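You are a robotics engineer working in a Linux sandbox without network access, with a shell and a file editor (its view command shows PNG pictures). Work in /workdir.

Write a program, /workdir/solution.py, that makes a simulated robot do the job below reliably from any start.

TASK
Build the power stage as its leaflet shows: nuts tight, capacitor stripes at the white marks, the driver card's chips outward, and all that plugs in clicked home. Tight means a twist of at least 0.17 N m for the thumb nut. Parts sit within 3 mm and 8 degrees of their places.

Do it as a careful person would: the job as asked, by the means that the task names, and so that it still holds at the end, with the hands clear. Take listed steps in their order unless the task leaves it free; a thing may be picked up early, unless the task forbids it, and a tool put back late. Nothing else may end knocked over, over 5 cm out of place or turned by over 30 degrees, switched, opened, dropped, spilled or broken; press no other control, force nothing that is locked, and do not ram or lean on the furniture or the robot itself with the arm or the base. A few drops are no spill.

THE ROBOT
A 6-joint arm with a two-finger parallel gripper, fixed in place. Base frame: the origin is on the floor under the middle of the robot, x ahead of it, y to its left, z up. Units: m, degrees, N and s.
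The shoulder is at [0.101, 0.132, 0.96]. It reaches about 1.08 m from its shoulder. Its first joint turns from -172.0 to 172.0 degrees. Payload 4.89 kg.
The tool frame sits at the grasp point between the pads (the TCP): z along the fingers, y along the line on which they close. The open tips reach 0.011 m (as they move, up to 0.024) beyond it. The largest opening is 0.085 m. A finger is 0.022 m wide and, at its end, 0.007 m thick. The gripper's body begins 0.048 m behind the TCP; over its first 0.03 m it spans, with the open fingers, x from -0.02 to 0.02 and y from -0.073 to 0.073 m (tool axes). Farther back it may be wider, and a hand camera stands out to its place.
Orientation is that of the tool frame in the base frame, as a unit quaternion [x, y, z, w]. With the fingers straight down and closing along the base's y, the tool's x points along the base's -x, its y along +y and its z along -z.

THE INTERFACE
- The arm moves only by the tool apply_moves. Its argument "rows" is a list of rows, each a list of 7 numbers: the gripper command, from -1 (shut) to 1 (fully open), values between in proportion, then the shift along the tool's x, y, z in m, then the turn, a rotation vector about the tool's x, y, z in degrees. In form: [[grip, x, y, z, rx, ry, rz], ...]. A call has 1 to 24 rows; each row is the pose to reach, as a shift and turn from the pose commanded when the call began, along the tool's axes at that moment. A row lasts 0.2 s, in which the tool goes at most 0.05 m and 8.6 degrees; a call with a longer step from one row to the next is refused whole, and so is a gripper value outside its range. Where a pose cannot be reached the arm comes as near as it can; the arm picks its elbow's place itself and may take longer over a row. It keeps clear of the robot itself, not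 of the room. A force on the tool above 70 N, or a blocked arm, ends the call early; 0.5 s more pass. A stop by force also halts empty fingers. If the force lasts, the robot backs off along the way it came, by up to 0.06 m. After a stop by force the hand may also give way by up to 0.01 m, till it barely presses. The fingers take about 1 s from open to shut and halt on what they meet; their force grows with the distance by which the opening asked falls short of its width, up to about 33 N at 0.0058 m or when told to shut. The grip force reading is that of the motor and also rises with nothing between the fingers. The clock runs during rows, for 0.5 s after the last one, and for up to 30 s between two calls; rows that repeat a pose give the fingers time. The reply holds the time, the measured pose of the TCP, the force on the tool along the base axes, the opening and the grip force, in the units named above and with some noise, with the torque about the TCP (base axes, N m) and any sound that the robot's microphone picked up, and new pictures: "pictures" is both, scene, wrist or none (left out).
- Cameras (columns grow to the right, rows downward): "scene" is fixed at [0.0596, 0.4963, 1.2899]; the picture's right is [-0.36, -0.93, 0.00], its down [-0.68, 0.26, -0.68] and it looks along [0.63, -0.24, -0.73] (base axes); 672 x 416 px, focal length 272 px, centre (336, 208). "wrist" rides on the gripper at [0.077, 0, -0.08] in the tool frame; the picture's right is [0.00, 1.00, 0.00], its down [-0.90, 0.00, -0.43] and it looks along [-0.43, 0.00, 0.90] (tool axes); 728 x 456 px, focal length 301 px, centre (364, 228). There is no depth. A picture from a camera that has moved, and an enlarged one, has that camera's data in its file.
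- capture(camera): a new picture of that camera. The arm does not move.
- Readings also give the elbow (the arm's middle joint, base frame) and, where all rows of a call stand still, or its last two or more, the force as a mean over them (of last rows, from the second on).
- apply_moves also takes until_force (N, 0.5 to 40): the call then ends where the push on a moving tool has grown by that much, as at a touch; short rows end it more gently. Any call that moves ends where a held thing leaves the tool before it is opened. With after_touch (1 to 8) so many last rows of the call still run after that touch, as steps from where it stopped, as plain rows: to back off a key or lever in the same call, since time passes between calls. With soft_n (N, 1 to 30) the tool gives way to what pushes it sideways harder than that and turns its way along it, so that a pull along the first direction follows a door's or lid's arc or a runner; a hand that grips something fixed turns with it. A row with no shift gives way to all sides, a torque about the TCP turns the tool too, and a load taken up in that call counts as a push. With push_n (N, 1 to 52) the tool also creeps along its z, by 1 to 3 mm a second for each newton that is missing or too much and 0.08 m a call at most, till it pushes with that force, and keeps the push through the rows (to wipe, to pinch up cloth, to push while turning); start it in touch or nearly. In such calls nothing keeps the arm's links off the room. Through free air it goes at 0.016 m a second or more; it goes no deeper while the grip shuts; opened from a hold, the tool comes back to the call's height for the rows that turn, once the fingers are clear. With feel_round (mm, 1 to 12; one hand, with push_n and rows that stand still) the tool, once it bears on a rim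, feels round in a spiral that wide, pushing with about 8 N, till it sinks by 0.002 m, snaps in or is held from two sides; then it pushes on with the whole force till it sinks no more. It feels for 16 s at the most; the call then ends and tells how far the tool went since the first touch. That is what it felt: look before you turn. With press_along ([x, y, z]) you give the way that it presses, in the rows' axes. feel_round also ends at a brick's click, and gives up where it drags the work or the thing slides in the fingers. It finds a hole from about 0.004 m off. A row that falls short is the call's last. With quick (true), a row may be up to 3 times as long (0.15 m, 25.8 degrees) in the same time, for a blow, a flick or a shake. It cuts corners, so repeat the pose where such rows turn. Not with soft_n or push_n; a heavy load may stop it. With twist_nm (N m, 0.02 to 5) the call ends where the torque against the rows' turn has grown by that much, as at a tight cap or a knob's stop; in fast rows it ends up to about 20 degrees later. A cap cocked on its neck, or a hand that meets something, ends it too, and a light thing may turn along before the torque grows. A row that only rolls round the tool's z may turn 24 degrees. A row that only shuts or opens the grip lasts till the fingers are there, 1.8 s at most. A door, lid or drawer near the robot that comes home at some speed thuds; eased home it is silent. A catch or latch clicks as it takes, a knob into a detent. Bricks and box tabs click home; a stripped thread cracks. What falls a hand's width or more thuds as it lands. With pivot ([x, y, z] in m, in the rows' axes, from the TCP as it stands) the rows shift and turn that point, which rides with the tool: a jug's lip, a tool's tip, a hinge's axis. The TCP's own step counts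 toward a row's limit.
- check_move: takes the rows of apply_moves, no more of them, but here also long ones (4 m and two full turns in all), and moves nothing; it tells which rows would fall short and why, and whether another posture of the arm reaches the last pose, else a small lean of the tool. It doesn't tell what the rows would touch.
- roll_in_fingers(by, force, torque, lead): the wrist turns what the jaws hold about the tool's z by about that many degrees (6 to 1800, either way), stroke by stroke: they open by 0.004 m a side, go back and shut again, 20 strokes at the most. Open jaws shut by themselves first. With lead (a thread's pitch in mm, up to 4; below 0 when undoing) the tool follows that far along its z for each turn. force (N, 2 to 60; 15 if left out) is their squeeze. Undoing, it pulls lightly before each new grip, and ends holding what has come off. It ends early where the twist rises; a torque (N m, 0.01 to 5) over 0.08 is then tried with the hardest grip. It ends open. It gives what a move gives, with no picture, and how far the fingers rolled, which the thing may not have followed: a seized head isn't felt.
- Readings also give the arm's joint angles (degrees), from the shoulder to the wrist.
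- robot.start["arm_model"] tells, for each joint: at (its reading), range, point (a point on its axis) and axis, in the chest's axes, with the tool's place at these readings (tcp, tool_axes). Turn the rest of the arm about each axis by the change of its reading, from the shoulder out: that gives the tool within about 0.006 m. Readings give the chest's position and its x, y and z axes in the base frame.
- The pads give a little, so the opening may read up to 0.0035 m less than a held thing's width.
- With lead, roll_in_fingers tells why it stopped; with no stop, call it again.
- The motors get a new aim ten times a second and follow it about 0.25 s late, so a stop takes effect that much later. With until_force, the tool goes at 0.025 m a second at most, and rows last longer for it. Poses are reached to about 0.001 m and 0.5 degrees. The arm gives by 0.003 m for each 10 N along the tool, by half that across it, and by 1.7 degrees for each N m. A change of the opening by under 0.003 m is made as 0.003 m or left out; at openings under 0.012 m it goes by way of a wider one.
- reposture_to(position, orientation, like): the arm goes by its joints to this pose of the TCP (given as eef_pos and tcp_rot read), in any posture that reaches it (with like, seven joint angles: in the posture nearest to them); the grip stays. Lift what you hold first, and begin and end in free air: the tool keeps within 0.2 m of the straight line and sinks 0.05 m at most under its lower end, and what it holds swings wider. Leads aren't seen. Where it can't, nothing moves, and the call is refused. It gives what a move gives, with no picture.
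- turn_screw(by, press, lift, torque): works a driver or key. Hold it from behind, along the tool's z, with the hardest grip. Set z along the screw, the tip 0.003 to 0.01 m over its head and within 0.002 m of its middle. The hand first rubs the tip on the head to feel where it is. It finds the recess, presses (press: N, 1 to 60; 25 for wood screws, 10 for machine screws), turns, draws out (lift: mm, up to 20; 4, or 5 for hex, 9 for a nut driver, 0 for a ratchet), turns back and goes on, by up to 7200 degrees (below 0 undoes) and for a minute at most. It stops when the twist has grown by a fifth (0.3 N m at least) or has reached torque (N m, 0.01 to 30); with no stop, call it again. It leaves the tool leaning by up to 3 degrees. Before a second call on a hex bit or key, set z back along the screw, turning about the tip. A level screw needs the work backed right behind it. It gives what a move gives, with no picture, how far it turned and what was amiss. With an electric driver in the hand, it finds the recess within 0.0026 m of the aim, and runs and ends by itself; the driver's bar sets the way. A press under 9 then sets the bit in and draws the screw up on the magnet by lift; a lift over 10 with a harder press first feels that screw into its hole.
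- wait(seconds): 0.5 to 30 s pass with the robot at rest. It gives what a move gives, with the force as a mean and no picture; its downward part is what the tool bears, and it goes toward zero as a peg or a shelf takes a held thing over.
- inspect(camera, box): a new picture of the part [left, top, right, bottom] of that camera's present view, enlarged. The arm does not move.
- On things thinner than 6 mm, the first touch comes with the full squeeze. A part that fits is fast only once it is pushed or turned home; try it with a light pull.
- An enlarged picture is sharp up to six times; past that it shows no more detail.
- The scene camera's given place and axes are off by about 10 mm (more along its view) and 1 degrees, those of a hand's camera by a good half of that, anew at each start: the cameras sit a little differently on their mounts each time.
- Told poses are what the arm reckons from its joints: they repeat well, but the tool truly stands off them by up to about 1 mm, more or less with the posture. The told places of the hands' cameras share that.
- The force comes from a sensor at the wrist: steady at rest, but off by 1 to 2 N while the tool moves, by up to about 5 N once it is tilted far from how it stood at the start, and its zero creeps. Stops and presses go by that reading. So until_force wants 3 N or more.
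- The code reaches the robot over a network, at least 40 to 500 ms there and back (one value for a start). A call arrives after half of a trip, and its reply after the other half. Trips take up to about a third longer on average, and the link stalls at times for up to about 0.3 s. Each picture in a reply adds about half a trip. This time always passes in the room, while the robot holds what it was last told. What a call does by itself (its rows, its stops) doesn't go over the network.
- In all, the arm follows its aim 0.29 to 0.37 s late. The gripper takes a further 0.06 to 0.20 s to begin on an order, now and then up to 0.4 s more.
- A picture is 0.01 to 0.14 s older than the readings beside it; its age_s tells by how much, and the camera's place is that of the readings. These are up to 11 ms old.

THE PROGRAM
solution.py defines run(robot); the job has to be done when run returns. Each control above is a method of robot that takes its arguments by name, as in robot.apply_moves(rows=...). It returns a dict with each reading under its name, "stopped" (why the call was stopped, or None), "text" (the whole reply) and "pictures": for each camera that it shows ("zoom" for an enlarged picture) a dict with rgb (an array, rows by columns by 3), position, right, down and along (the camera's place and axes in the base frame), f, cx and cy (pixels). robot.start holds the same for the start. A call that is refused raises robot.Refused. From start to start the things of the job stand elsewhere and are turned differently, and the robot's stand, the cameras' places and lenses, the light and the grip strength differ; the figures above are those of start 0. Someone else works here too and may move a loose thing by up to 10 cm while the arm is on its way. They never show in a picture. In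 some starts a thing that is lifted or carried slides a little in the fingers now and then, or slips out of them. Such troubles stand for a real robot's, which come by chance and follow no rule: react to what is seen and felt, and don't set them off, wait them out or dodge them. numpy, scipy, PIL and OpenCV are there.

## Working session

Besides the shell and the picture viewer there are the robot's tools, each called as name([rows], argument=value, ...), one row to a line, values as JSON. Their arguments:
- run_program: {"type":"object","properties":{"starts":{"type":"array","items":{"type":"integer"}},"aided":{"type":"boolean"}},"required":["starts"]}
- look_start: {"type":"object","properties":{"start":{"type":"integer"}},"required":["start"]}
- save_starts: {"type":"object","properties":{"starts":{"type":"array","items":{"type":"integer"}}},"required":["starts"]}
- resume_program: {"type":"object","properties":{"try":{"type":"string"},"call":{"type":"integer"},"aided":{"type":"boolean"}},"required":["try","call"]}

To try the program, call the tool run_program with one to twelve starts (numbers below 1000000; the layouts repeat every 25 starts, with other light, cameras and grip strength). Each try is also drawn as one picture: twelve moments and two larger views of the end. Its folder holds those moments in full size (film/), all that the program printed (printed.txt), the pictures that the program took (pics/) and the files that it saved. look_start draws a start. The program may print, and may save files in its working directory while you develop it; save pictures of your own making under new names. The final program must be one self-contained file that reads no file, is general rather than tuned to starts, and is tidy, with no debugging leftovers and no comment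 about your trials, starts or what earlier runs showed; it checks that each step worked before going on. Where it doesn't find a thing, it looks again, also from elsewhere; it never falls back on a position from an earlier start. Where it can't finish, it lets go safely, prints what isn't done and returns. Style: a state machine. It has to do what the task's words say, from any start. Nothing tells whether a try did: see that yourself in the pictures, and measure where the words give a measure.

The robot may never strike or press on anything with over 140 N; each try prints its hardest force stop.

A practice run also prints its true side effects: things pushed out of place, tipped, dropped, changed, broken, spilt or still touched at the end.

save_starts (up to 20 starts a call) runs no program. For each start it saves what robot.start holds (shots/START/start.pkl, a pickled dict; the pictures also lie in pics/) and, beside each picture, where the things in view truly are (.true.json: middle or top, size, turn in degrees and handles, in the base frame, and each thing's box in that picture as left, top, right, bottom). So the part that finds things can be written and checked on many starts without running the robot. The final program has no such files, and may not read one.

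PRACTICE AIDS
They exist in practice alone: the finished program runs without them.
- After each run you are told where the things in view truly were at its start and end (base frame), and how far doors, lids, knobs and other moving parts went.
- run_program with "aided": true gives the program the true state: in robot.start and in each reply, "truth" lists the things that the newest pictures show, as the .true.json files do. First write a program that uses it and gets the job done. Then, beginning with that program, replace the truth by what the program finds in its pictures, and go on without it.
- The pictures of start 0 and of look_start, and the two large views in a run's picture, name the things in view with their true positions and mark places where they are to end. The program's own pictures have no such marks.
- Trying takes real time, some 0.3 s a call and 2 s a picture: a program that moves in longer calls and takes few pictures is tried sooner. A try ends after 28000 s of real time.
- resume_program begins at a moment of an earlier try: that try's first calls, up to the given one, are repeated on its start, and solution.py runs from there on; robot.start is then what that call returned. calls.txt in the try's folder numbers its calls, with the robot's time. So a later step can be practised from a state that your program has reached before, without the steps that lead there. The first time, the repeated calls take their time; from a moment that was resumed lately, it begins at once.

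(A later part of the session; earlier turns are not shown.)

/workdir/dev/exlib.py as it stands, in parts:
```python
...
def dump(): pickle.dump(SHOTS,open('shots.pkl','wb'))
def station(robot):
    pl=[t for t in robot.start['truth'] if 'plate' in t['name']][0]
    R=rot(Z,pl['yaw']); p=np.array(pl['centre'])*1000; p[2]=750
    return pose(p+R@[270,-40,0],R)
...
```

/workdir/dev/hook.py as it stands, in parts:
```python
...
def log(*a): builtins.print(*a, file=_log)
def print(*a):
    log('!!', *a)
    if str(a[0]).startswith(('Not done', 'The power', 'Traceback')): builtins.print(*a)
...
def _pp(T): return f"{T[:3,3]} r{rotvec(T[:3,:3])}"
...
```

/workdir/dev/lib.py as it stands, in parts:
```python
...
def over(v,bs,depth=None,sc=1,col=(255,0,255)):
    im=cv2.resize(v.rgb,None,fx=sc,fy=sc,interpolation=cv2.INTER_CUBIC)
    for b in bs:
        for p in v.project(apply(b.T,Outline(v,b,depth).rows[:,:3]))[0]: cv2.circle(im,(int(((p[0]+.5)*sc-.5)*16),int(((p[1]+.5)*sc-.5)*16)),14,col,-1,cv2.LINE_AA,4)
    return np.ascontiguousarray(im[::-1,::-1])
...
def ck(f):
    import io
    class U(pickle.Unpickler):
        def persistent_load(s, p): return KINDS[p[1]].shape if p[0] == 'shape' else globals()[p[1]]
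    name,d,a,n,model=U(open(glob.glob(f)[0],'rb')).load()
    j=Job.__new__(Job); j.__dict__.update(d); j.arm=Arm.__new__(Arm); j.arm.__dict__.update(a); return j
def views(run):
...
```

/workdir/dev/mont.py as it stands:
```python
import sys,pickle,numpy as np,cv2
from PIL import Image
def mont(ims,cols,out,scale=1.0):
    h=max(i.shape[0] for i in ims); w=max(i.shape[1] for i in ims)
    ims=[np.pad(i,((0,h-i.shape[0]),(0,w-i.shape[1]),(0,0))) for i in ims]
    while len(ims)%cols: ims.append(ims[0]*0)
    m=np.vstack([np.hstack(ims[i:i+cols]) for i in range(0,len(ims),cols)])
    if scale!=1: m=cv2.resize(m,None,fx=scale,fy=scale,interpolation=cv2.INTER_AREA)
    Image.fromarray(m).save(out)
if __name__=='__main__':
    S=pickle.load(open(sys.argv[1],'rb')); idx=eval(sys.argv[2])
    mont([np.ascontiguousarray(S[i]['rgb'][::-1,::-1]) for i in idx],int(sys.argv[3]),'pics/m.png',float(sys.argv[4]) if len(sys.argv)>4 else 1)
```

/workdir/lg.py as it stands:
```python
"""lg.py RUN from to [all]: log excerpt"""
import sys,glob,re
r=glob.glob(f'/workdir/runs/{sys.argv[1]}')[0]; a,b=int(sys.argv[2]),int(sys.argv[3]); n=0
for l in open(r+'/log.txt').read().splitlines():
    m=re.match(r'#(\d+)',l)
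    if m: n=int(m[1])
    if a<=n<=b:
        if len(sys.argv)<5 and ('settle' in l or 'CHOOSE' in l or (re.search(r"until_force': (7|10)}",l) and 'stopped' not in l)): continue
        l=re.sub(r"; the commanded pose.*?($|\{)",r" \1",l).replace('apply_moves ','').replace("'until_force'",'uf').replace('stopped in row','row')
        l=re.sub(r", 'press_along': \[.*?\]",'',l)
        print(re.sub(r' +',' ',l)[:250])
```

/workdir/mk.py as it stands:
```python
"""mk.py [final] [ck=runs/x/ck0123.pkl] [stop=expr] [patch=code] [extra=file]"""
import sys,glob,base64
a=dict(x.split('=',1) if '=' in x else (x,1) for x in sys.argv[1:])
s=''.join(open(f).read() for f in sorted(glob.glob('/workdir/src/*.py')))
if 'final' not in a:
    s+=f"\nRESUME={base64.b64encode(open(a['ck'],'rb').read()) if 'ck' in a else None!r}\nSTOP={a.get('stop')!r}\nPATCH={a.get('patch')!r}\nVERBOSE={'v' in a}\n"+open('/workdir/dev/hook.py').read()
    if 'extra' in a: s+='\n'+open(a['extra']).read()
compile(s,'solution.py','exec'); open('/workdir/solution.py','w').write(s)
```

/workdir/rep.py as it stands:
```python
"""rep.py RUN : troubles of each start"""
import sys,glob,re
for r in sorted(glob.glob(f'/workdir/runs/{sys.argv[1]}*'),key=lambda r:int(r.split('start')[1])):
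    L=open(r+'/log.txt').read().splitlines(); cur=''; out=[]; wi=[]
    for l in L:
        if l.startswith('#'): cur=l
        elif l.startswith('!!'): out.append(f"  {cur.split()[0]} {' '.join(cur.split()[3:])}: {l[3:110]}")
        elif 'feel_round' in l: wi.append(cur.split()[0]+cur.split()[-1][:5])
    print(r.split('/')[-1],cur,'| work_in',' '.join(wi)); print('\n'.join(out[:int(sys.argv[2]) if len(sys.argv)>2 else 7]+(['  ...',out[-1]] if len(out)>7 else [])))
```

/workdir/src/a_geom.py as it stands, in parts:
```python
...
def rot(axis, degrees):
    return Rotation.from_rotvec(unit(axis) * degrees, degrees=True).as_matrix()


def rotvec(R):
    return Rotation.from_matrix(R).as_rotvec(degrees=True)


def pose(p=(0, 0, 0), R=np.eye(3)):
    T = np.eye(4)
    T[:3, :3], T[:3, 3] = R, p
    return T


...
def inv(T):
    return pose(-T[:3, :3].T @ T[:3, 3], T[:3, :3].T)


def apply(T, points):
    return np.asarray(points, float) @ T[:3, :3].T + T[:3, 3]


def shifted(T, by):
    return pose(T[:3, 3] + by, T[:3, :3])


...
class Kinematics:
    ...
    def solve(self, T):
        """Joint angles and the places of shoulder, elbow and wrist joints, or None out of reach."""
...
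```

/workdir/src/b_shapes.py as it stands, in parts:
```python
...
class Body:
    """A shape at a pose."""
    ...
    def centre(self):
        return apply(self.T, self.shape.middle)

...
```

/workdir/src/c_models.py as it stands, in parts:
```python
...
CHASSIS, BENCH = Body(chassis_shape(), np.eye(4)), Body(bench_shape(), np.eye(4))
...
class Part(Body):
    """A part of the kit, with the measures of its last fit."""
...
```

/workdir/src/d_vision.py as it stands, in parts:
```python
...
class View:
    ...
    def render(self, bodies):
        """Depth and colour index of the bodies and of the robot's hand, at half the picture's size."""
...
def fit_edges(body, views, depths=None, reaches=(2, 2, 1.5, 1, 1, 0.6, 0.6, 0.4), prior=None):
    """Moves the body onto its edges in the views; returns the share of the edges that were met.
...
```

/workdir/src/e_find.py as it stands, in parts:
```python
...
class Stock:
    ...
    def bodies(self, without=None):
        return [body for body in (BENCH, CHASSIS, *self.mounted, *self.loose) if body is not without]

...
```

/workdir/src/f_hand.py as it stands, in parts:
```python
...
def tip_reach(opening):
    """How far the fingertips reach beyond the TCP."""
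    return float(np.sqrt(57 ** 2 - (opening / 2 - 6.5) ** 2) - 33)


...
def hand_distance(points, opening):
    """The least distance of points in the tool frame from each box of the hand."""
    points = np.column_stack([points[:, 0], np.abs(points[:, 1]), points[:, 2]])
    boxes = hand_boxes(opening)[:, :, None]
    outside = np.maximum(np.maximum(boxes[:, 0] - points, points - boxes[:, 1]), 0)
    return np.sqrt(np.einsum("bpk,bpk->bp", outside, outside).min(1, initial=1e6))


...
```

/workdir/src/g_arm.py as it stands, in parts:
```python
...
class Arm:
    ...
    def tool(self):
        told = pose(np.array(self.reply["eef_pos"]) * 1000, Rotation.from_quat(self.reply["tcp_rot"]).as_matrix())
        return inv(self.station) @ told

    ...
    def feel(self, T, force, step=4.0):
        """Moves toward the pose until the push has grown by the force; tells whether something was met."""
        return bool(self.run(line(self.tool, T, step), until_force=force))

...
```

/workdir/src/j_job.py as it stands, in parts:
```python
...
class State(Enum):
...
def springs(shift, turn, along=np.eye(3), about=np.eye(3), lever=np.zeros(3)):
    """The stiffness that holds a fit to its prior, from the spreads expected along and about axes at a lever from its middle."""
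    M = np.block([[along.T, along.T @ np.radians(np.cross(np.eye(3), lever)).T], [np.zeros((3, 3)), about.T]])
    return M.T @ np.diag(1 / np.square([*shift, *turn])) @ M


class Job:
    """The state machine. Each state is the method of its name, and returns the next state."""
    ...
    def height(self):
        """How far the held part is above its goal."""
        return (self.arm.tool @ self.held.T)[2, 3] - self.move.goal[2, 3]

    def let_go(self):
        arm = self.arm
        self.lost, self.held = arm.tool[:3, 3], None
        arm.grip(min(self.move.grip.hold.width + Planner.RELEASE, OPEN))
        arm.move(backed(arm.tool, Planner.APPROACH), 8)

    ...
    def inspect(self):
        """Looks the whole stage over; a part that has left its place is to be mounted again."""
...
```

```bash
cd /workdir && cat > dev/x_relay.py <<'E'
def choose(s):
    s.seat = s.seats[13]
    if s.seat.part is not None: return None
    parts = [p for p in s.stock.loose if p.kind == 'relay']
    if not parts: return State.SEARCH
    s.part = parts[0]
    return State.LOCATE
Job.choose = choose
def insert(s):
    arm = s.arm; arm.clicked = False
    for force in (4, 6, 10, 14, 20, 28):
        if arm.clicked: break
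        arm.feel(shifted(arm.tool, -(0.55 * force + 10) * Z), force, 1.5)
        log('   STEP', force, arm.clicked, round(s.height(), 1), _pp(arm.tool @ s.held.T), arm.reply['wrist_torque'])
    s.let_go()
    return State.CHECK
Job.insert = insert
E
python3 mk.py extra=dev/x_relay.py; python3 lg.py 022_start7 345 375;  python3 lg.py 022_start15 350 380; python3 lg.py 022_start3 228 262; python3 lg.py 022_start13 0 12 all | cut -c1-400
```

```text
#345 t1535 LOCATE capacitor
 capacitor [ 229.92 -122.05 18.4 ] tilt 89.7 e0.90 c2.36 -> w35 o49 20>70 cost 43 goal [ 225.05 -150.09 0. ]
#349 t1548 GRASP capacitor
 seen capacitor #351 ok d[-0.11 0.17 0.01] r0.0 e0.96 c1.43 a1.24
 w35.0 held [ 0.04 -0.23 -0.06] r[-0.41 -0.01 -0.06] at [ 229.81 -121.89 18.41]
#356 t1571 SET_DOWN capacitor
 sight #358 moved [0.13 0.29 0.3 ] r[-0.11 -0.08 0.15] e0.90
 #359 {uf: 6} p[ 217.47 -138.17 49.8 ] F[0.92 0.35 0.6 ] w34.9 row 3: F was asked 
 #360 {uf: 4} p[ 217.4 -138.09 49.6 ] F[0.71 0.28 0.1 ] w34.9 row 1: F was asked 
 #361 {uf: 6} p[ 217.9 -137.74 48.9 ] F[1.7 0.14 0.6 ] w34.9 row 3: F was asked 
 #362 {uf: 7} p[ 217.83 -137.81 49.2 ] F[1.27 0.99 0. ] w34.9 row 1: F was asked 
!! SET_DOWN: the capacitor did not meet the board where it should
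#362 t1583 RECOVER capacitor
 #364 {uf: 25} p[ 217.76 -137.88 69.3 ] F[0.78 0.78 0. ] w34.9 
#364 t1587 PUT_ASIDE capacitor
 #366 {uf: 4} p[ 225.24 -150.47 43.8 ] F[ 0.49 -0.07 1.7 ] w34.9 row 21: F was asked 
 let go at [ 208.08 -121.37 16.5 ] r[ 72.19 -40.98 101.78]
#368 t1600 LOCATE capacitor
 capacitor [ 288.49 -112.72 17.41] tilt 89.3 e0.84 c2.26 -> w35 o49 19>70 cost 39 goal [ 284.92 -105.06 0. ]
#372 t1607 GRASP capacitor
 seen capacitor #374 ok d[-0.23 0.21 0.02] r0.0 e0.92 c1.84 a1.20
 w34.0 held [-0.12 -0.17 0.85] r[-0.35 0.21 -0.01] at [ 288.26 -112.51 17.43]
#353 t1446 GRASP capacitor
 seen capacitor #355 ok d[-0.13 0.32 0.04] r0.0 e0.93 c2.44 a1.22
 w34.0 held [0.26 0.15 0.53] r[-0.14 0.19 0.36] at [303.79 -70.34 17.22]
#360 t1465 SET_DOWN capacitor
 #361 {} p[274.04 -65.01 61.79] F[5.38 2.11 6.5 ] w33.4 
 sight #362 moved [ 0.08 -1.36 5.25] r[-0.33 21.69 0.51] e0.63
#362 t1470 SET_DOWN capacitor
 sight #365 moved [-1.09 0.05 -1.26] r[ 0.01 -0.11 0.14] e0.61
 #366 {uf: 6} p[296.65 -78.62 65.19] F[-1.48 1.2 0. ] w33.4 row 2: F was asked 
 #367 {uf: 4} p[296.72 -78.55 65.19] F[-1.62 1.49 -0.1 ] w33.4 row 3: F was asked 
 #368 {uf: 6} p[296.87 -78.55 65.19] F[-1.7 0.85 -0.1 ] w33.4 row 3: F was asked 
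 #369 {uf: 7} p[296.8 -78.48 65.19] F[-1.84 0.85 -0.2 ] w33.4 row 4: F was asked 
!! SET_DOWN: the capacitor did not meet the board where it should
#369 t1492 RECOVER capacitor
 #371 {uf: 25} p[296.65 -78.48 84.79] F[-1.55 0.99 -2.6 ] w33.4 
#371 t1495 PUT_ASIDE capacitor
 #373 {uf: 4} p[284.07 -75.49 47.89] F[ 0.78 0.64 -0.9 ] w33.4 row 19: F was asked 
 let go at [309.08 -91.6 8. ] r[-20.65 -43.87 -10.68]
#375 t1507 LOCATE capacitor
 capacitor [ 246.97 -229.56 7.22] tilt 89.8 e0.93 c2.11 -> w35 o49 31>60 cost 53 goal [ 239.98 -165.1 0. ]
#379 t1513 GRASP capacitor
 seen capacitor #381 ok d[0.36 0.41 0.09] r0.0 e0.89 c1.07 a1.20
 w35.0 held [ 0.54 -0.39 -0.44] r[-0.46 0.3 -0.17] at [ 247.32 -229.15 7.31]
#230 t984 GRASP nut
 seen nut #232 ok d[ 0.01 -0.08 -0.01] r0.0 e0.99 c2.91 a1.11
 w25.0 held [ 0.48 0.29 -0.09] r[ 0.19 -0.04 -0.32] at [-178.11 -143.21 10.15]
#237 t1000 ALIGN nut
 sight #239 moved [-0.15 0.17 0.37] r[ 0.02 -0.11 -0.03] e0.91
 offset [0. 0. 0.]
 sight #241 moved [0. 0. 0.] r[0. 0. 0.] e0.91
!! ALIGN: the nut does not show in the fingers as it should
#241 t1006 RECOVER nut
 #243 {uf: 25} p[-43.29 25.88 133.16] F[-1.55 1.28 -0.3 ] w24.8 
#243 t1010 ALIGN nut
 sight #245 moved [-0.15 -0.32 0.4 ] r[ 0.01 -0.09 -0.01] e0.93
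 offset [0. 0. 0.]
 sight #247 moved [0. 0. 0.] r[0. 0. 0.] e0.93
!! ALIGN: the nut does not show in the fingers as it should
#247 t1014 RECOVER nut
 #249 {uf: 25} p[-42.73 25.17 133.36] F[-1.55 1.13 -0.6 ] w24.8 
#249 t1017 ALIGN nut
 sight #251 moved [ 0.02 0.2 -0.1 ] r[-0.04 0.02 0.06] e0.91
 offset [0. 0. 0.]
 sight #253 moved [0. 0. 0.] r[0. 0. 0.] e0.91
!! ALIGN: the nut does not show in the fingers as it should
#253 t1021 RECOVER nut
 #255 {uf: 25} p[-43.58 25.03 132.66] F[-1.77 0.64 0. ] w24.5 
#255 t1024 PUT_ASIDE nut
 #257 {uf: 4} p[-240.09 -75.02 38.66] F[-0.99 0.57 0.5 ] w24.5 row 22: F was asked 
 let go at [-240.02 -105.9 3.52] r[-43.75 51.23 89.79]
#259 t1036 SEARCH nut
 transformer [236. -2. 22.] 95; card [310. 61. 26.] 3; capacitor [ 239. -164. 17.] 90; capacitor [ 397. -121. 14.] 89; capacitor [409. -35. 15.] 90; red bar [ 115. -125. 16.] 1; blue bar [ 115. -170. 16.] 1; fan [-429. -52. 26.] 0; relay [446. 10. 7.
#0 t0 FIND_BENCH 
 #36 {} p[-225.84 -64.51 367.4 ] F[-0.4 0.15 0.6 ] w85.1 {'out of reach, approached as far as the arm can': "row 17 (row 17: the arm would meet the robot's body; short by 0.037 m and 3.0 degrees)"}
!! FIND_BENCH: the arm was stopped: it fell short
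 cpu 67
```

run_program(starts=[2,8,15])

```text
start 2: the program ran to its end; ended at 159 s after 63 calls; force stops 0; side effects: none; picture: runs/023_start2/film.png
truly, at the start (base frame, m): pink insulator plate middle [0.436, 0.691, 0.759], turned -45.0 degrees; white switching module middle [0.344, 0.557, 0.769], turned -58.0 degrees; pink insulator plate middle [0.383, 0.744, 0.759], turned -45.0 degrees; white switching module middle [0.246, 0.626, 0.769], turned 27.0 degrees; small square fan middle [0.253, 0.724, 0.78], turned 180.0 degrees; thumb nut middle [0.343, 0.435, 0.755], turned -110.0 degrees; thumb nut middle [0.408, 0.45, 0.77], turned -45.0 degrees; thumb nut middle [0.443, 0.415, 0.77], turned -45.0 degrees; thumb nut middle [0.557, 0.343, 0.762], turned -80.0 degrees; red bus bar middle [0.634, 0.25, 0.762], turned -48.0 degrees; blue bus bar middle [0.56, 0.27, 0.766], turned -45.0 degrees; striped capacitor middle [0.631, 0.175, 0.768], turned -159.0 degrees; striped capacitor middle [0.773, 0.134, 0.768], turned 123.0 degrees; striped capacitor middle [0.877, 0.079, 0.758], turned -51.0 degrees; main transformer middle [0.727, 0.24, 0.772], turned -50.0 degrees; orange start relay middle [0.73, 0.095, 0.761], turned -132.0 degrees
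truly, at the end (base frame, m): pink insulator plate middle [0.436, 0.691, 0.759], turned -45.0 degrees; white switching module middle [0.344, 0.557, 0.769], turned -58.0 degrees; pink insulator plate middle [0.383, 0.744, 0.759], turned -45.0 degrees; white switching module middle [0.246, 0.626, 0.769], turned 27.0 degrees; small square fan middle [0.253, 0.724, 0.78], turned 180.0 degrees; thumb nut middle [0.343, 0.435, 0.755], turned -111.0 degrees; thumb nut middle [0.408, 0.45, 0.77], turned -45.0 degrees; thumb nut middle [0.443, 0.415, 0.77], turned -45.0 degrees; thumb nut middle [0.56, 0.343, 0.762], turned 2.0 degrees; red bus bar middle [0.634, 0.25, 0.762], turned -48.0 degrees; blue bus bar middle [0.56, 0.27, 0.766], turned -45.0 degrees; striped capacitor middle [0.631, 0.175, 0.768], turned -159.0 degrees; striped capacitor middle [0.771, 0.137, 0.767], turned 123.0 degrees; striped capacitor middle [0.877, 0.079, 0.758], turned -51.0 degrees; main transformer middle [0.727, 0.24, 0.772], turned -50.0 degrees; orange start relay middle [0.693, 0.363, 0.783], turned 136.0 degrees

start 8: the program ran to its end; ended at 190 s after 81 calls; force stops 0; side effects: none; picture: runs/023_start8/film.png
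truly, at the start (base frame, m): pink insulator plate middle [0.472, 0.797, 0.759], turned -45.0 degrees; white switching module middle [0.369, 0.687, 0.769], turned -41.0 degrees; pink insulator plate middle [0.419, 0.85, 0.759], turned -45.0 degrees; white switching module middle [0.32, 0.737, 0.769], turned -51.0 degrees; small square fan middle [0.298, 0.812, 0.78], turned -99.0 degrees; thumb nut middle [0.374, 0.591, 0.76], turned -106.0 degrees; thumb nut middle [0.456, 0.582, 0.76], turned -169.0 degrees; thumb nut middle [0.479, 0.521, 0.77], turned -45.0 degrees; thumb nut middle [0.527, 0.455, 0.76], turned -124.0 degrees; red bus bar middle [0.627, 0.408, 0.766], turned -45.0 degrees; blue bus bar middle [0.595, 0.376, 0.766], turned -45.0 degrees; striped capacitor middle [0.826, 0.457, 0.768], turned 77.0 degrees; striped capacitor middle [0.88, 0.362, 0.768], turned -12.0 degrees; striped capacitor middle [0.925, 0.319, 0.768], turned 180.0 degrees; main transformer middle [0.839, 0.121, 0.762], turned -18.0 degrees; orange start relay middle [0.898, 0.207, 0.756], turned 63.0 degrees
truly, at the end (base frame, m): pink insulator plate middle [0.472, 0.797, 0.759], turned -45.0 degrees; white switching module middle [0.369, 0.687, 0.769], turned -41.0 degrees; pink insulator plate middle [0.419, 0.85, 0.759], turned -45.0 degrees; white switching module middle [0.32, 0.737, 0.769], turned -51.0 degrees; small square fan middle [0.298, 0.812, 0.78], turned -99.0 degrees; thumb nut middle [0.374, 0.591, 0.76], turned -106.0 degrees; thumb nut middle [0.456, 0.582, 0.76], turned -169.0 degrees; thumb nut middle [0.479, 0.521, 0.77], turned -45.0 degrees; thumb nut middle [0.527, 0.455, 0.76], turned -124.0 degrees; red bus bar middle [0.627, 0.408, 0.766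], turned -45.0 degrees; blue bus bar middle [0.595, 0.376, 0.766], turned -45.0 degrees; striped capacitor middle [0.826, 0.457, 0.768], turned 77.0 degrees; striped capacitor middle [0.881, 0.362, 0.768], turned -12.0 degrees; striped capacitor middle [0.925, 0.319, 0.768], turned 180.0 degrees; main transformer middle [0.839, 0.121, 0.762], turned -18.0 degrees; orange start relay middle [0.728, 0.47, 0.783], turned -44.0 degrees

start 15: the program ran to its end; ended at 315 s after 134 calls; force stops 0; side effects: none; picture: runs/023_start15/film.png
truly, at the start (base frame, m): pink insulator plate middle [0.507, 0.691, 0.759], turned -45.0 degrees; white switching module middle [0.382, 0.52, 0.769], turned 20.0 degrees; pink insulator plate middle [0.454, 0.744, 0.759], turned -45.0 degrees; white switching module middle [0.355, 0.631, 0.769], turned -51.0 degrees; small square fan middle [0.348, 0.716, 0.78], turned -37.0 degrees; thumb nut middle [0.444, 0.559, 0.76], turned 174.0 degrees; thumb nut middle [0.479, 0.451, 0.77], turned -45.0 degrees; thumb nut middle [0.514, 0.415, 0.77], turned -45.0 degrees; thumb nut middle [0.553, 0.395, 0.76], turned 61.0 degrees; red bus bar middle [0.662, 0.302, 0.766], turned -45.0 degrees; blue bus bar middle [0.631, 0.27, 0.766], turned -45.0 degrees; striped capacitor middle [0.682, 0.135, 0.758], turned -125.0 degrees; striped capacitor middle [0.835, 0.208, 0.768], turned 138.0 degrees; striped capacitor middle [0.919, 0.236, 0.768], turned -40.0 degrees; main transformer middle [0.773, 0.057, 0.766], turned -47.0 degrees; orange start relay middle [1.01, 0.272, 0.761], turned -35.0 degrees
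truly, at the end (base frame, m): pink insulator plate middle [0.507, 0.691, 0.759], turned -45.0 degrees; white switching module middle [0.382, 0.52, 0.769], turned 20.0 degrees; pink insulator plate middle [0.454, 0.744, 0.759], turned -45.0 degrees; white switching module middle [0.355, 0.631, 0.769], turned -51.0 degrees; small square fan middle [0.348, 0.716, 0.78], turned -37.0 degrees; thumb nut middle [0.444, 0.559, 0.76], turned 174.0 degrees; thumb nut middle [0.479, 0.451, 0.77], turned -45.0 degrees; thumb nut middle [0.514, 0.415, 0.77], turned -45.0 degrees; thumb nut middle [0.553, 0.395, 0.76], turned 61.0 degrees; red bus bar middle [0.662, 0.302, 0.766], turned -45.0 degrees; blue bus bar middle [0.631, 0.27, 0.766], turned -45.0 degrees; striped capacitor middle [0.682, 0.135, 0.758], turned -125.0 degrees; striped capacitor middle [0.835, 0.208, 0.768], turned 138.0 degrees; striped capacitor middle [0.919, 0.236, 0.768], turned -40.0 degrees; main transformer middle [0.773, 0.057, 0.766], turned -47.0 degrees; orange start relay middle [0.764, 0.364, 0.783], turned -44.0 degrees
```

```bash
cd /workdir && grep -h STEP runs/023_*/log.txt; python3 rep.py 023; python3 lg.py 022_start15 346 362; python3 lg.py 022_start15 362 363 | head -3; python3 - <<'E'
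exec(open('/workdir/dev/lib.py').read())
V=views('022_start7'); j=ck('/workdir/runs/022_start7/ck0356.pkl')
a=[over(V[n],j.stock.loose) for n in (349,358)]
V=views('022_start15'); j=ck('/workdir/runs/022_start15/ck0360.pkl')
print([(p.kind,p.centre.round()) for p in j.stock.loose])
a+=[over(V[n],j.stock.loose) for n in (353,362,365)]
V=views('022_start3'); a+=[over(V[241],[])]
a=[cv2.resize(i,None,fx=.7,fy=.7) for i in a]
Image.fromarray(np.vstack([np.hstack(a[:3]),np.hstack(a[3:])])).save('/workdir/pics/m.png')
E
```

```text
   STEP 4 False 5.6 [143.83  -9.93  23.58] r[   0.65    0.19 -180.  ] [0.16, 0.1, 0.01]
   STEP 6 False 5.5 [143.83  -9.93  23.48] r[   0.65    0.19 -180.  ] [0.12, 0.08, 0.0]
   STEP 10 False 3.7 [143.76  -9.86  21.68] r[   0.65    0.19 -180.  ] [0.11, 0.03, 0.0]
   STEP 14 False 3.2 [143.76  -9.86  21.18] r[   0.65    0.19 -180.  ] [0.09, 0.08, 0.0]
   STEP 20 True -0.4 [143.98  -9.93  17.58] r[   0.65    0.19 -180.  ] [0.15, 0.16, -0.01]
   STEP 4 False 7.2 [142.2   -9.76  25.23] r[  -0.15   -0.39 -179.65] [0.08, -0.09, 0.0]
   STEP 6 False 6.8 [142.2   -9.76  24.83] r[  -0.15   -0.39 -179.65] [0.07, -0.05, -0.01]
   STEP 10 False 5.0 [142.06 -10.04  23.03] r[  -0.15   -0.39 -179.65] [0.07, -0.06, 0.0]
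   STEP 14 False 4.3 [142.13  -9.83  22.33] r[  -0.15   -0.39 -179.65] [0.03, -0.04, -0.01]
   STEP 20 True 1.0 [142.29  -9.58  19.03] r[   0.08   -0.29 -179.65] [0.03, 0.01, 0.01]
   STEP 4 False 8.9 [143.5   -8.97  26.89] r[   0.58    0.13 -179.75] [0.1, -0.01, -0.01]
   STEP 6 False 8.8 [142.98  -9.63  26.78] r[   0.68   -0.1  -179.75] [0.05, 0.1, 0.0]
   STEP 10 False 9.7 [142.46 -10.24  27.69] r[   0.45   -0.2  -179.75] [0.05, 0.16, -0.01]
   STEP 14 False 8.9 [143.26  -9.11  26.89] r[   0.52   -0.03 -179.75] [0.18, 0.25, 0.0]
   STEP 20 True 0.9 [142.36 -10.    18.89] r[   0.21   -0.3  -179.75] [0.13, 0.22, -0.01]
023_start2 #63 t158 CHOOSE relay | work_in 

023_start8 #81 t190 CHOOSE relay | work_in 

023_start15 #134 t315 CHOOSE relay | work_in 
  #20 relay: LOCATE: no way to take the relay
  #26 relay: LOCATE: no way to take the relay
  #32 relay: LOCATE: no way to take the relay
  #38 relay: LOCATE: no way to take the relay
  #44 relay: LOCATE: no way to take the relay
  #50 relay: LOCATE: no way to take the relay
  #56 relay: LOCATE: no way to take the relay
  ...
  #68 relay: LOCATE: no way to take the relay
#348 t1436 CHECK capacitor
 seen capacitor #349 ok d[ 0.53 -0.56 0.35] r0.1 e0.96 c2.13 a1.11
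#349 t1436 LOCATE capacitor
 capacitor [303.92 -70.66 17.18] tilt 89.7 e0.92 c2.52 -> w35 o49 20>70 cost 42 goal [285.09 -75.03 0. ]
#353 t1446 GRASP capacitor
 seen capacitor #355 ok d[-0.13 0.32 0.04] r0.0 e0.93 c2.44 a1.22
 w34.0 held [0.26 0.15 0.53] r[-0.14 0.19 0.36] at [303.79 -70.34 17.22]
#360 t1465 SET_DOWN capacitor
 #361 {} p[274.04 -65.01 61.79] F[5.38 2.11 6.5 ] w33.4 
 sight #362 moved [ 0.08 -1.36 5.25] r[-0.33 21.69 0.51] e0.63
#362 t1470 SET_DOWN capacitor
 sight #365 moved [-1.09 0.05 -1.26] r[ 0.01 -0.11 0.14] e0.61
 #366 {uf: 6} p[296.65 -78.62 65.19] F[-1.48 1.2 0. ] w33.4 row 2: F was asked 
 #367 {uf: 4} p[296.72 -78.55 65.19] F[-1.62 1.49 -0.1 ] w33.4 row 3: F was asked 
 #368 {uf: 6} p[296.87 -78.55 65.19] F[-1.7 0.85 -0.1 ] w33.4 row 3: F was asked 
 #369 {uf: 7} p[296.8 -78.48 65.19] F[-1.84 0.85 -0.2 ] w33.4 row 4: F was asked 
!! SET_DOWN: the capacitor did not meet the board where it should
#362 t1470 SET_DOWN capacitor
 sight #365 moved [-1.09 0.05 -1.26] r[ 0.01 -0.11 0.14] e0.61
 #366 {uf: 6} p[296.65 -78.62 65.19] F[-1.48 1.2 0. ] w33.4 row 2: F was asked 
[('transformer', array([ 366., -221.,   15.])), ('card', array([310.,  60.,  25.])), ('capacitor', array([ 247., -229.,    7.])), ('fan', array([-400.,  -55.,   30.])), ('relay', array([382.,  99.,  11.]))]
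```

View /workdir/pics/m.png

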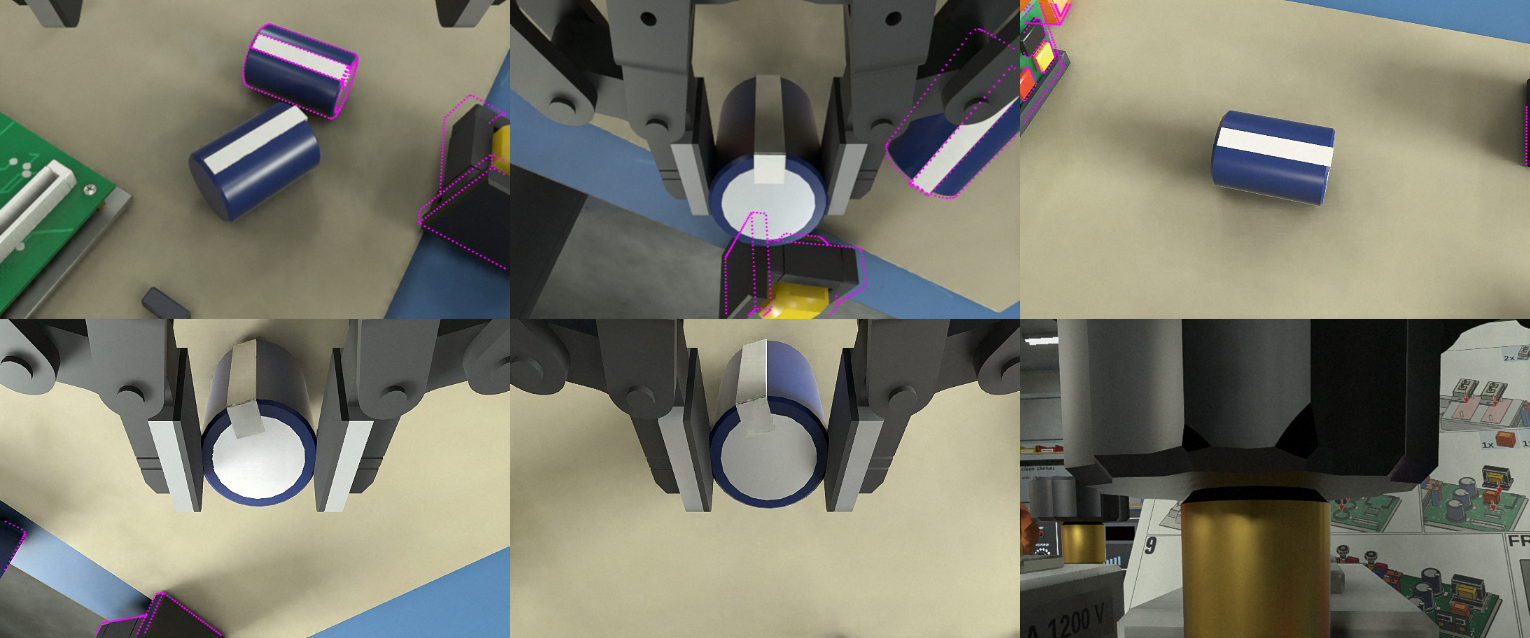

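```bash
cd /workdir && python3 - <<'E'
exec(open('/workdir/dev/lib.py').read())
V=views('022_start7'); j=ck('/workdir/runs/022_start7/ck0356.pkl')
print([(p.kind,p.centre.round(),p.T[:3,2].round(2)) for p in j.stock.loose],[(p.kind,p.centre.round()) for p in j.stock.mounted if p.kind=='capacitor'])
T=shifted(V[358].tool,(49.2-V[358].tool[2,3])*Z); print(T)
room=j.stock.room(); P=apply(inv(T),room.points); print(hand_distance(P,35).round(1))
for b in j.stock.bodies()[1:]:
    d=hand_distance(apply(inv(T)@b.T,b.shape.cloud),35)
    if d.min()<25: print(getattr(b,'kind','chassis'),b.centre.round(),d.round())
q,w=j.arm.kinematics.solve(j.arm.station@T); print(q,apply(inv(j.arm.station),w), j.arm.kinematics.hand)
V=views('022_start15'); j=ck('/workdir/runs/022_start15/ck0360.pkl'); v=V[362]
depth=v.render([CHASSIS])[0]; pads=v.tool@pose((tip_reach(33)-6)*Z); ex=Part('capacitor',v.tool@j.held.T); ax=v.tool[:3,:3]
loose=springs((3,.7,3),(.7,6,.7),ax,ax,pads[:3,3]-ex.centre); R=[]
for x in range(-20,21,5):
  for z in range(-5,20,5):
    for t in range(-45,46,15):
        p=Part('capacitor',pads@pose((x,0,z),rot(Y,t))@inv(pads)@ex.T); p.edges=fit_edges(p,[v],[depth],(4,4,3,2,2,1.5,1.5,1,1,.7,.5,.5,.4,.3),(p.T,loose)); R.append(p)
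R.sort(key=lambda p:-p.edges)
for p in R[:8]:
    D=inv(pads)@p.T@inv(ex.T)@pads; print(round(p.edges,2),D[:3,3].round(1),rotvec(D[:3,:3]).round(1),round(p.bottom,1))
j2=ck('/workdir/runs/022_start15/ck0362.pkl')
Image.fromarray(np.hstack([over(v,[Body(ex.shape,v.tool@j2.held.T)],depth),over(v,[R[0]],depth)])).save('/workdir/pics/m.png')
E
```

```text
[('transformer', array([ 282., -221.,   21.]), array([ 0.95,  0.26, -0.15])), ('card', array([309.,  60.,  28.]), array([ 0.  , -0.06,  1.  ])), ('capacitor', array([ 288., -113.,   18.]), array([ 0.1, -1. ,  0. ])), ('fan', array([-421.,  -43.,   28.]), array([ 0.01, -0.  ,  1.  ])), ('relay', array([269., 121.,  13.]), array([ 0.35, -0.94, -0.03]))] [('capacitor', array([72., 48., 43.]))]
[[   0.174   -0.859    0.481  218.392]
 [  -0.293   -0.512   -0.808 -138.095]
 [   0.94    -0.      -0.34    49.2  ]
 [   0.       0.       0.       1.   ]]
[26.8 24.7 34.2 23.9 36.4 38.7 27.8 28.9 11.7 68.9 12.7]
chassis [ 0.  0. 44.] [58. 60. 37. 45. 43. 39. 54. 29. 12. 69. 33.]
capacitor [72. 48. 43.] [199. 199. 165. 176. 166. 123. 193. 137.  63. 121.  13.]
capacitor [ 288. -113.   18.] [ 27.  25.  38.  24.  36.  45.  28.  51.  76.  86. 147.]
[ 34.978  61.548  57.596  54.725 127.957 -16.385] [[ 166.408 -345.589  412.694]
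 [ 226.196   -8.483  221.793]
 [  94.316   14.907  221.793]
 [ 101.855   57.414  131.614]] 242.06771000000003
0.78 [-18.4  -1.2   7.8] [-0.6  0.6  0.5] 0.5
0.73 [-17.8  -1.    7.2] [-0.5 -0.2  0.5] 1.5
0.72 [-20.   -1.1   9.8] [-0.5  0.3  0.6] -1.5
0.72 [-18.8  -0.8   8.2] [-0.4 -0.5  0.4] 0.3
0.72 [-20.   -1.1   9.5] [-0.4 -0.9  0.7] -1.3
0.71 [-17.5  -1.1   6.8] [-0.5 -0.2  0.5] 2.0
0.7 [-18.9  -0.8   8.4] [-0.4 -0.3  0.6] 0.0
0.7 [-19.6  -1.   10.4] [-0.4  2.9  0.5] -2.1
```

View /workdir/pics/m.png

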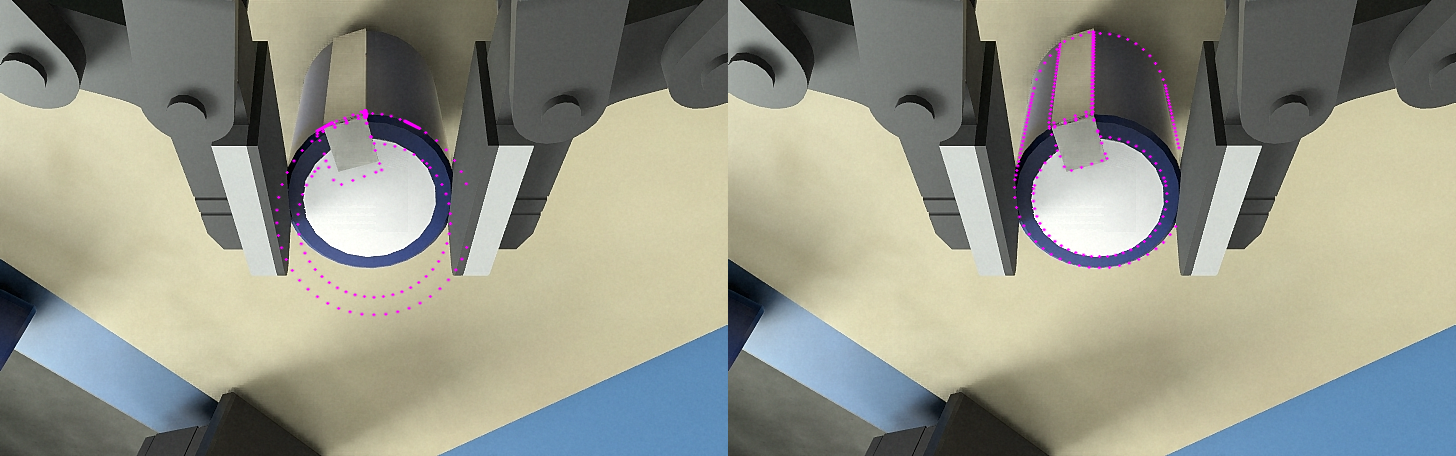

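```bash
cd /workdir && cat > solution.py <<'E'
import numpy as np
def run(robot):
    s = robot.start
    print(s['eef_pos'], s['contact_force'], s['wrist_torque'])
    g = 2 * 0 - 1
    r = robot.apply_moves(rows=[[g, -0.0028, 0, 0.001, 0, 0, 0]] * 4, pictures='scene')
    print(r['eef_pos'], r['contact_force'], r['wrist_torque'], r['stopped'])
    p = r['pictures']['scene']
    R = np.array([p['right'], p['down'], p['along']])
    from scipy.spatial.transform import Rotation
    c = np.array(r['eef_pos']) - 0.15 * Rotation.from_quat(r['tcp_rot']).as_matrix()[:, 2]
    q = R @ (c - p['position']); u, v = p['cx'] + p['f'] * q[0] / q[2], p['cy'] + p['f'] * q[1] / q[2]
    robot.inspect(camera='scene', box=[int(u - 100), int(v - 62), int(u + 100), int(v + 62)])
E
```

```text
(no output)
```

resume_program(try="022_start7", call=362)

```text
start 7: the program ran to its end; ended at 1587 s after 2 calls; force stops 0; side effects: ps can0 is still touched; picture: runs/024_start7/film.png
truly, at the start (base frame, m): pink insulator plate middle [0.33, 0.797, 0.759], turned -45.0 degrees; white switching module middle [0.203, 0.665, 0.769], turned -24.0 degrees; pink insulator plate middle [0.277, 0.85, 0.759], turned -45.0 degrees; white switching module middle [0.092, 0.751, 0.769], turned 113.0 degrees; small square fan middle [0.165, 0.842, 0.78], turned -149.0 degrees; thumb nut middle [0.23, 0.569, 0.759], turned -175.0 degrees; thumb nut middle [0.302, 0.556, 0.77], turned -45.0 degrees; thumb nut middle [0.344, 0.534, 0.76], turned -70.0 degrees; thumb nut middle [0.325, 0.481, 0.76], turned 49.0 degrees; red bus bar middle [0.486, 0.408, 0.766], turned -45.0 degrees; blue bus bar middle [0.454, 0.376, 0.766], turned -45.0 degrees; striped capacitor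 middle [0.569, 0.329, 0.768], turned -156.0 degrees; striped capacitor middle [0.617, 0.294, 0.768], turned 141.0 degrees; striped capacitor middle [0.702, 0.224, 0.768], turned 10.0 degrees; main transformer middle [0.536, 0.222, 0.768], turned 57.0 degrees; orange start relay middle [0.769, 0.474, 0.761], turned -24.0 degrees
truly, at the end (base frame, m): pink insulator plate middle [0.418, 0.651, 0.797], turned -45.0 degrees; white switching module middle [0.418, 0.651, 0.817], turned -45.0 degrees; pink insulator plate middle [0.461, 0.609, 0.797], turned 135.0 degrees; white switching module middle [0.461, 0.609, 0.817], turned 135.0 degrees; small square fan middle [0.165, 0.842, 0.78], turned -149.0 degrees; thumb nut middle [0.433, 0.58, 0.823], turned -119.0 degrees; thumb nut middle [0.39, 0.623, 0.823], turned -53.0 degrees; thumb nut middle [0.489, 0.637, 0.823], turned -120.0 degrees; thumb nut middle [0.446, 0.68, 0.823], turned -70.0 degrees; red bus bar middle [0.469, 0.617, 0.835], turned -45.0 degrees; blue bus bar middle [0.452, 0.6, 0.835], turned -45.0 degrees; striped capacitor middle [0.545, 0.311, 0.782], turned 74.0 degrees; striped capacitor middle [0.618, 0.294, 0.768], turned 141.0 degrees; striped capacitor middle [0.578, 0.561, 0.793], turned -45.0 degrees; main transformer middle [0.532, 0.22, 0.767], turned 55.0 degrees; green driver card middle [0.755, 0.401, 0.776], turned -45.0 degrees
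[0.5495, 0.3254, 0.7988] [1.6, -0.2, 0.0] [0.11, 0.02, -0.09]
[0.5493, 0.3245, 0.7985] [-4.9, -14.5, 26.6] [2.26, -0.41, 0.24] None
```

```bash
cd /workdir && ls runs/024_start7/pics | tail -3; cp runs/024_start7/pics/$(ls runs/024_start7/pics | grep zoom.png | tail -1) pics/m.png
```

```text
414_scene.png
415_zoom.json
415_zoom.png
```

View /workdir/pics/m.png

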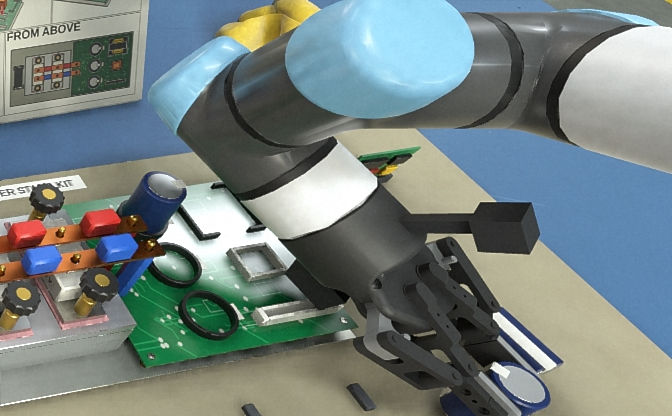

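```bash
cd /workdir && cat > solution.py <<'E'
import numpy as np, pickle
from scipy.spatial.transform import Rotation
def run(robot):
    p = robot.start['pictures']['scene']
    r, d, a = (np.array(p[k]) for k in ('right', 'down', 'along')); out = []
    c = np.array(p['position']) + 0.42 * a - 0.05 * d
    z = -d * 0 + np.array([0, 0, -1.0])
    h = a * (1, 1, 0) / np.linalg.norm(a[:2])
    z = np.array([0.55, 0.3, -0.55]); z -= (z @ a) * a; z /= np.linalg.norm(z)
    v = np.cross(a, z)
    for x in (v, a, -v):
        R = np.column_stack([x, np.cross(z, x), z])
        try: s = robot.reposture_to(position=(c + 0.11 * z).tolist(), orientation=Rotation.from_matrix(R).as_quat().tolist())
        except robot.Refused as e: print(e); continue
        q = robot.inspect(camera='scene', box=[216, 100, 456, 250])['pictures']['zoom']
        out.append((s['eef_pos'], s['tcp_rot'], q))
    pickle.dump(out, open('hand.pkl', 'wb'))
E
```

```text
(no output)
```

run_program(starts=[0])

```text
start 0: the program ran to its end; ended at 13 s after 6 calls; force stops 0; side effects: none; picture: runs/025_start0/film.png
truly, at the start (base frame, m): pink insulator plate middle [0.507, 0.762, 0.759], turned -45.0 degrees; white switching module middle [0.404, 0.652, 0.769], turned -41.0 degrees; pink insulator plate middle [0.454, 0.815, 0.759], turned -45.0 degrees; white switching module middle [0.295, 0.697, 0.769], turned -146.0 degrees; small square fan middle [0.348, 0.786, 0.78], turned -37.0 degrees; thumb nut middle [0.411, 0.526, 0.76], turned -86.0 degrees; thumb nut middle [0.479, 0.521, 0.77], turned -45.0 degrees; thumb nut middle [0.514, 0.486, 0.77], turned -45.0 degrees; thumb nut middle [0.569, 0.464, 0.76], turned -121.0 degrees; red bus bar middle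 [0.663, 0.373, 0.766], turned -45.0 degrees; blue bus bar middle [0.631, 0.341, 0.766], turned -45.0 degrees; striped capacitor middle [0.769, 0.286, 0.768], turned -153.0 degrees; striped capacitor middle [0.765, 0.176, 0.767], turned -60.0 degrees; striped capacitor middle [0.933, 0.233, 0.768], turned 131.0 degrees; main transformer middle [0.909, 0.114, 0.762], turned -132.0 degrees; orange start relay middle [0.882, 0.179, 0.761], turned 39.0 degrees
truly, at the end (base frame, m): pink insulator plate middle [0.507, 0.762, 0.759], turned -45.0 degrees; white switching module middle [0.404, 0.652, 0.769], turned -41.0 degrees; pink insulator plate middle [0.454, 0.815, 0.759], turned -45.0 degrees; white switching module middle [0.295, 0.697, 0.769], turned -146.0 degrees; small square fan middle [0.348, 0.786, 0.78], turned -37.0 degrees; thumb nut middle [0.411, 0.526, 0.76], turned -86.0 degrees; thumb nut middle [0.479, 0.521, 0.77], turned -45.0 degrees; thumb nut middle [0.514, 0.486, 0.77], turned -45.0 degrees; thumb nut middle [0.569, 0.464, 0.76], turned -121.0 degrees; red bus bar middle [0.663, 0.373, 0.766], turned -45.0 degrees; blue bus bar middle [0.631, 0.341, 0.766], turned -45.0 degrees; striped capacitor middle [0.769, 0.286, 0.768], turned -153.0 degrees; striped capacitor middle [0.765, 0.176, 0.767], turned -60.0 degrees; striped capacitor middle [0.933, 0.233, 0.768], turned 131.0 degrees; main transformer middle [0.909, 0.114, 0.762], turned -132.0 degrees; orange start relay middle [0.882, 0.179, 0.761], turned 39.0 degrees
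```

```bash
cd /workdir; ls; ls src dev; wc -l src/*.py; ls runs | tail -20
```

```text
dev
lg.py
mk.py
ov.py
pics
rep.py
runs
shots
solution.py
src
start0
dev:
ba.py
cal8.pkl
col.pkl
e1.py
e2.py
e3.py
ed.py
exlib.py
fit0.py
fitparts.py
fits.pkl
hook.py
lib.py
mont.py
ortho.py
stock1.pkl
stock11.pkl
stock14.pkl
stock18.pkl
stock19.pkl
stock2.pkl
stock4.pkl
stock6.pkl
stock8.pkl
stock9.pkl
t_cal.py
t_col.py
t_col2.py
t_find.py
t_plan.py
t_relay.py
t_sight.py
t_stock.py
x_fan.py
x_fan2.py
x_relay.py

src:
a_geom.py
b_shapes.py
c_models.py
d_vision.py
e_find.py
f_hand.py
g_arm.py
h_eyes.py
i_plan.py
j_job.py
  131 src/a_geom.py
  168 src/b_shapes.py
  173 src/c_models.py
  176 src/d_vision.py
  289 src/e_find.py
   82 src/f_hand.py
  173 src/g_arm.py
   49 src/h_eyes.py
  213 src/i_plan.py
  443 src/j_job.py
 1897 total
020_start2
021_start0
021_start2
022_start10
022_start11
022_start12
022_start13
022_start14
022_start15
022_start2
022_start3
022_start5
022_start7
022_start8
022_start9
023_start15
023_start2
023_start8
024_start7
025_start0
```

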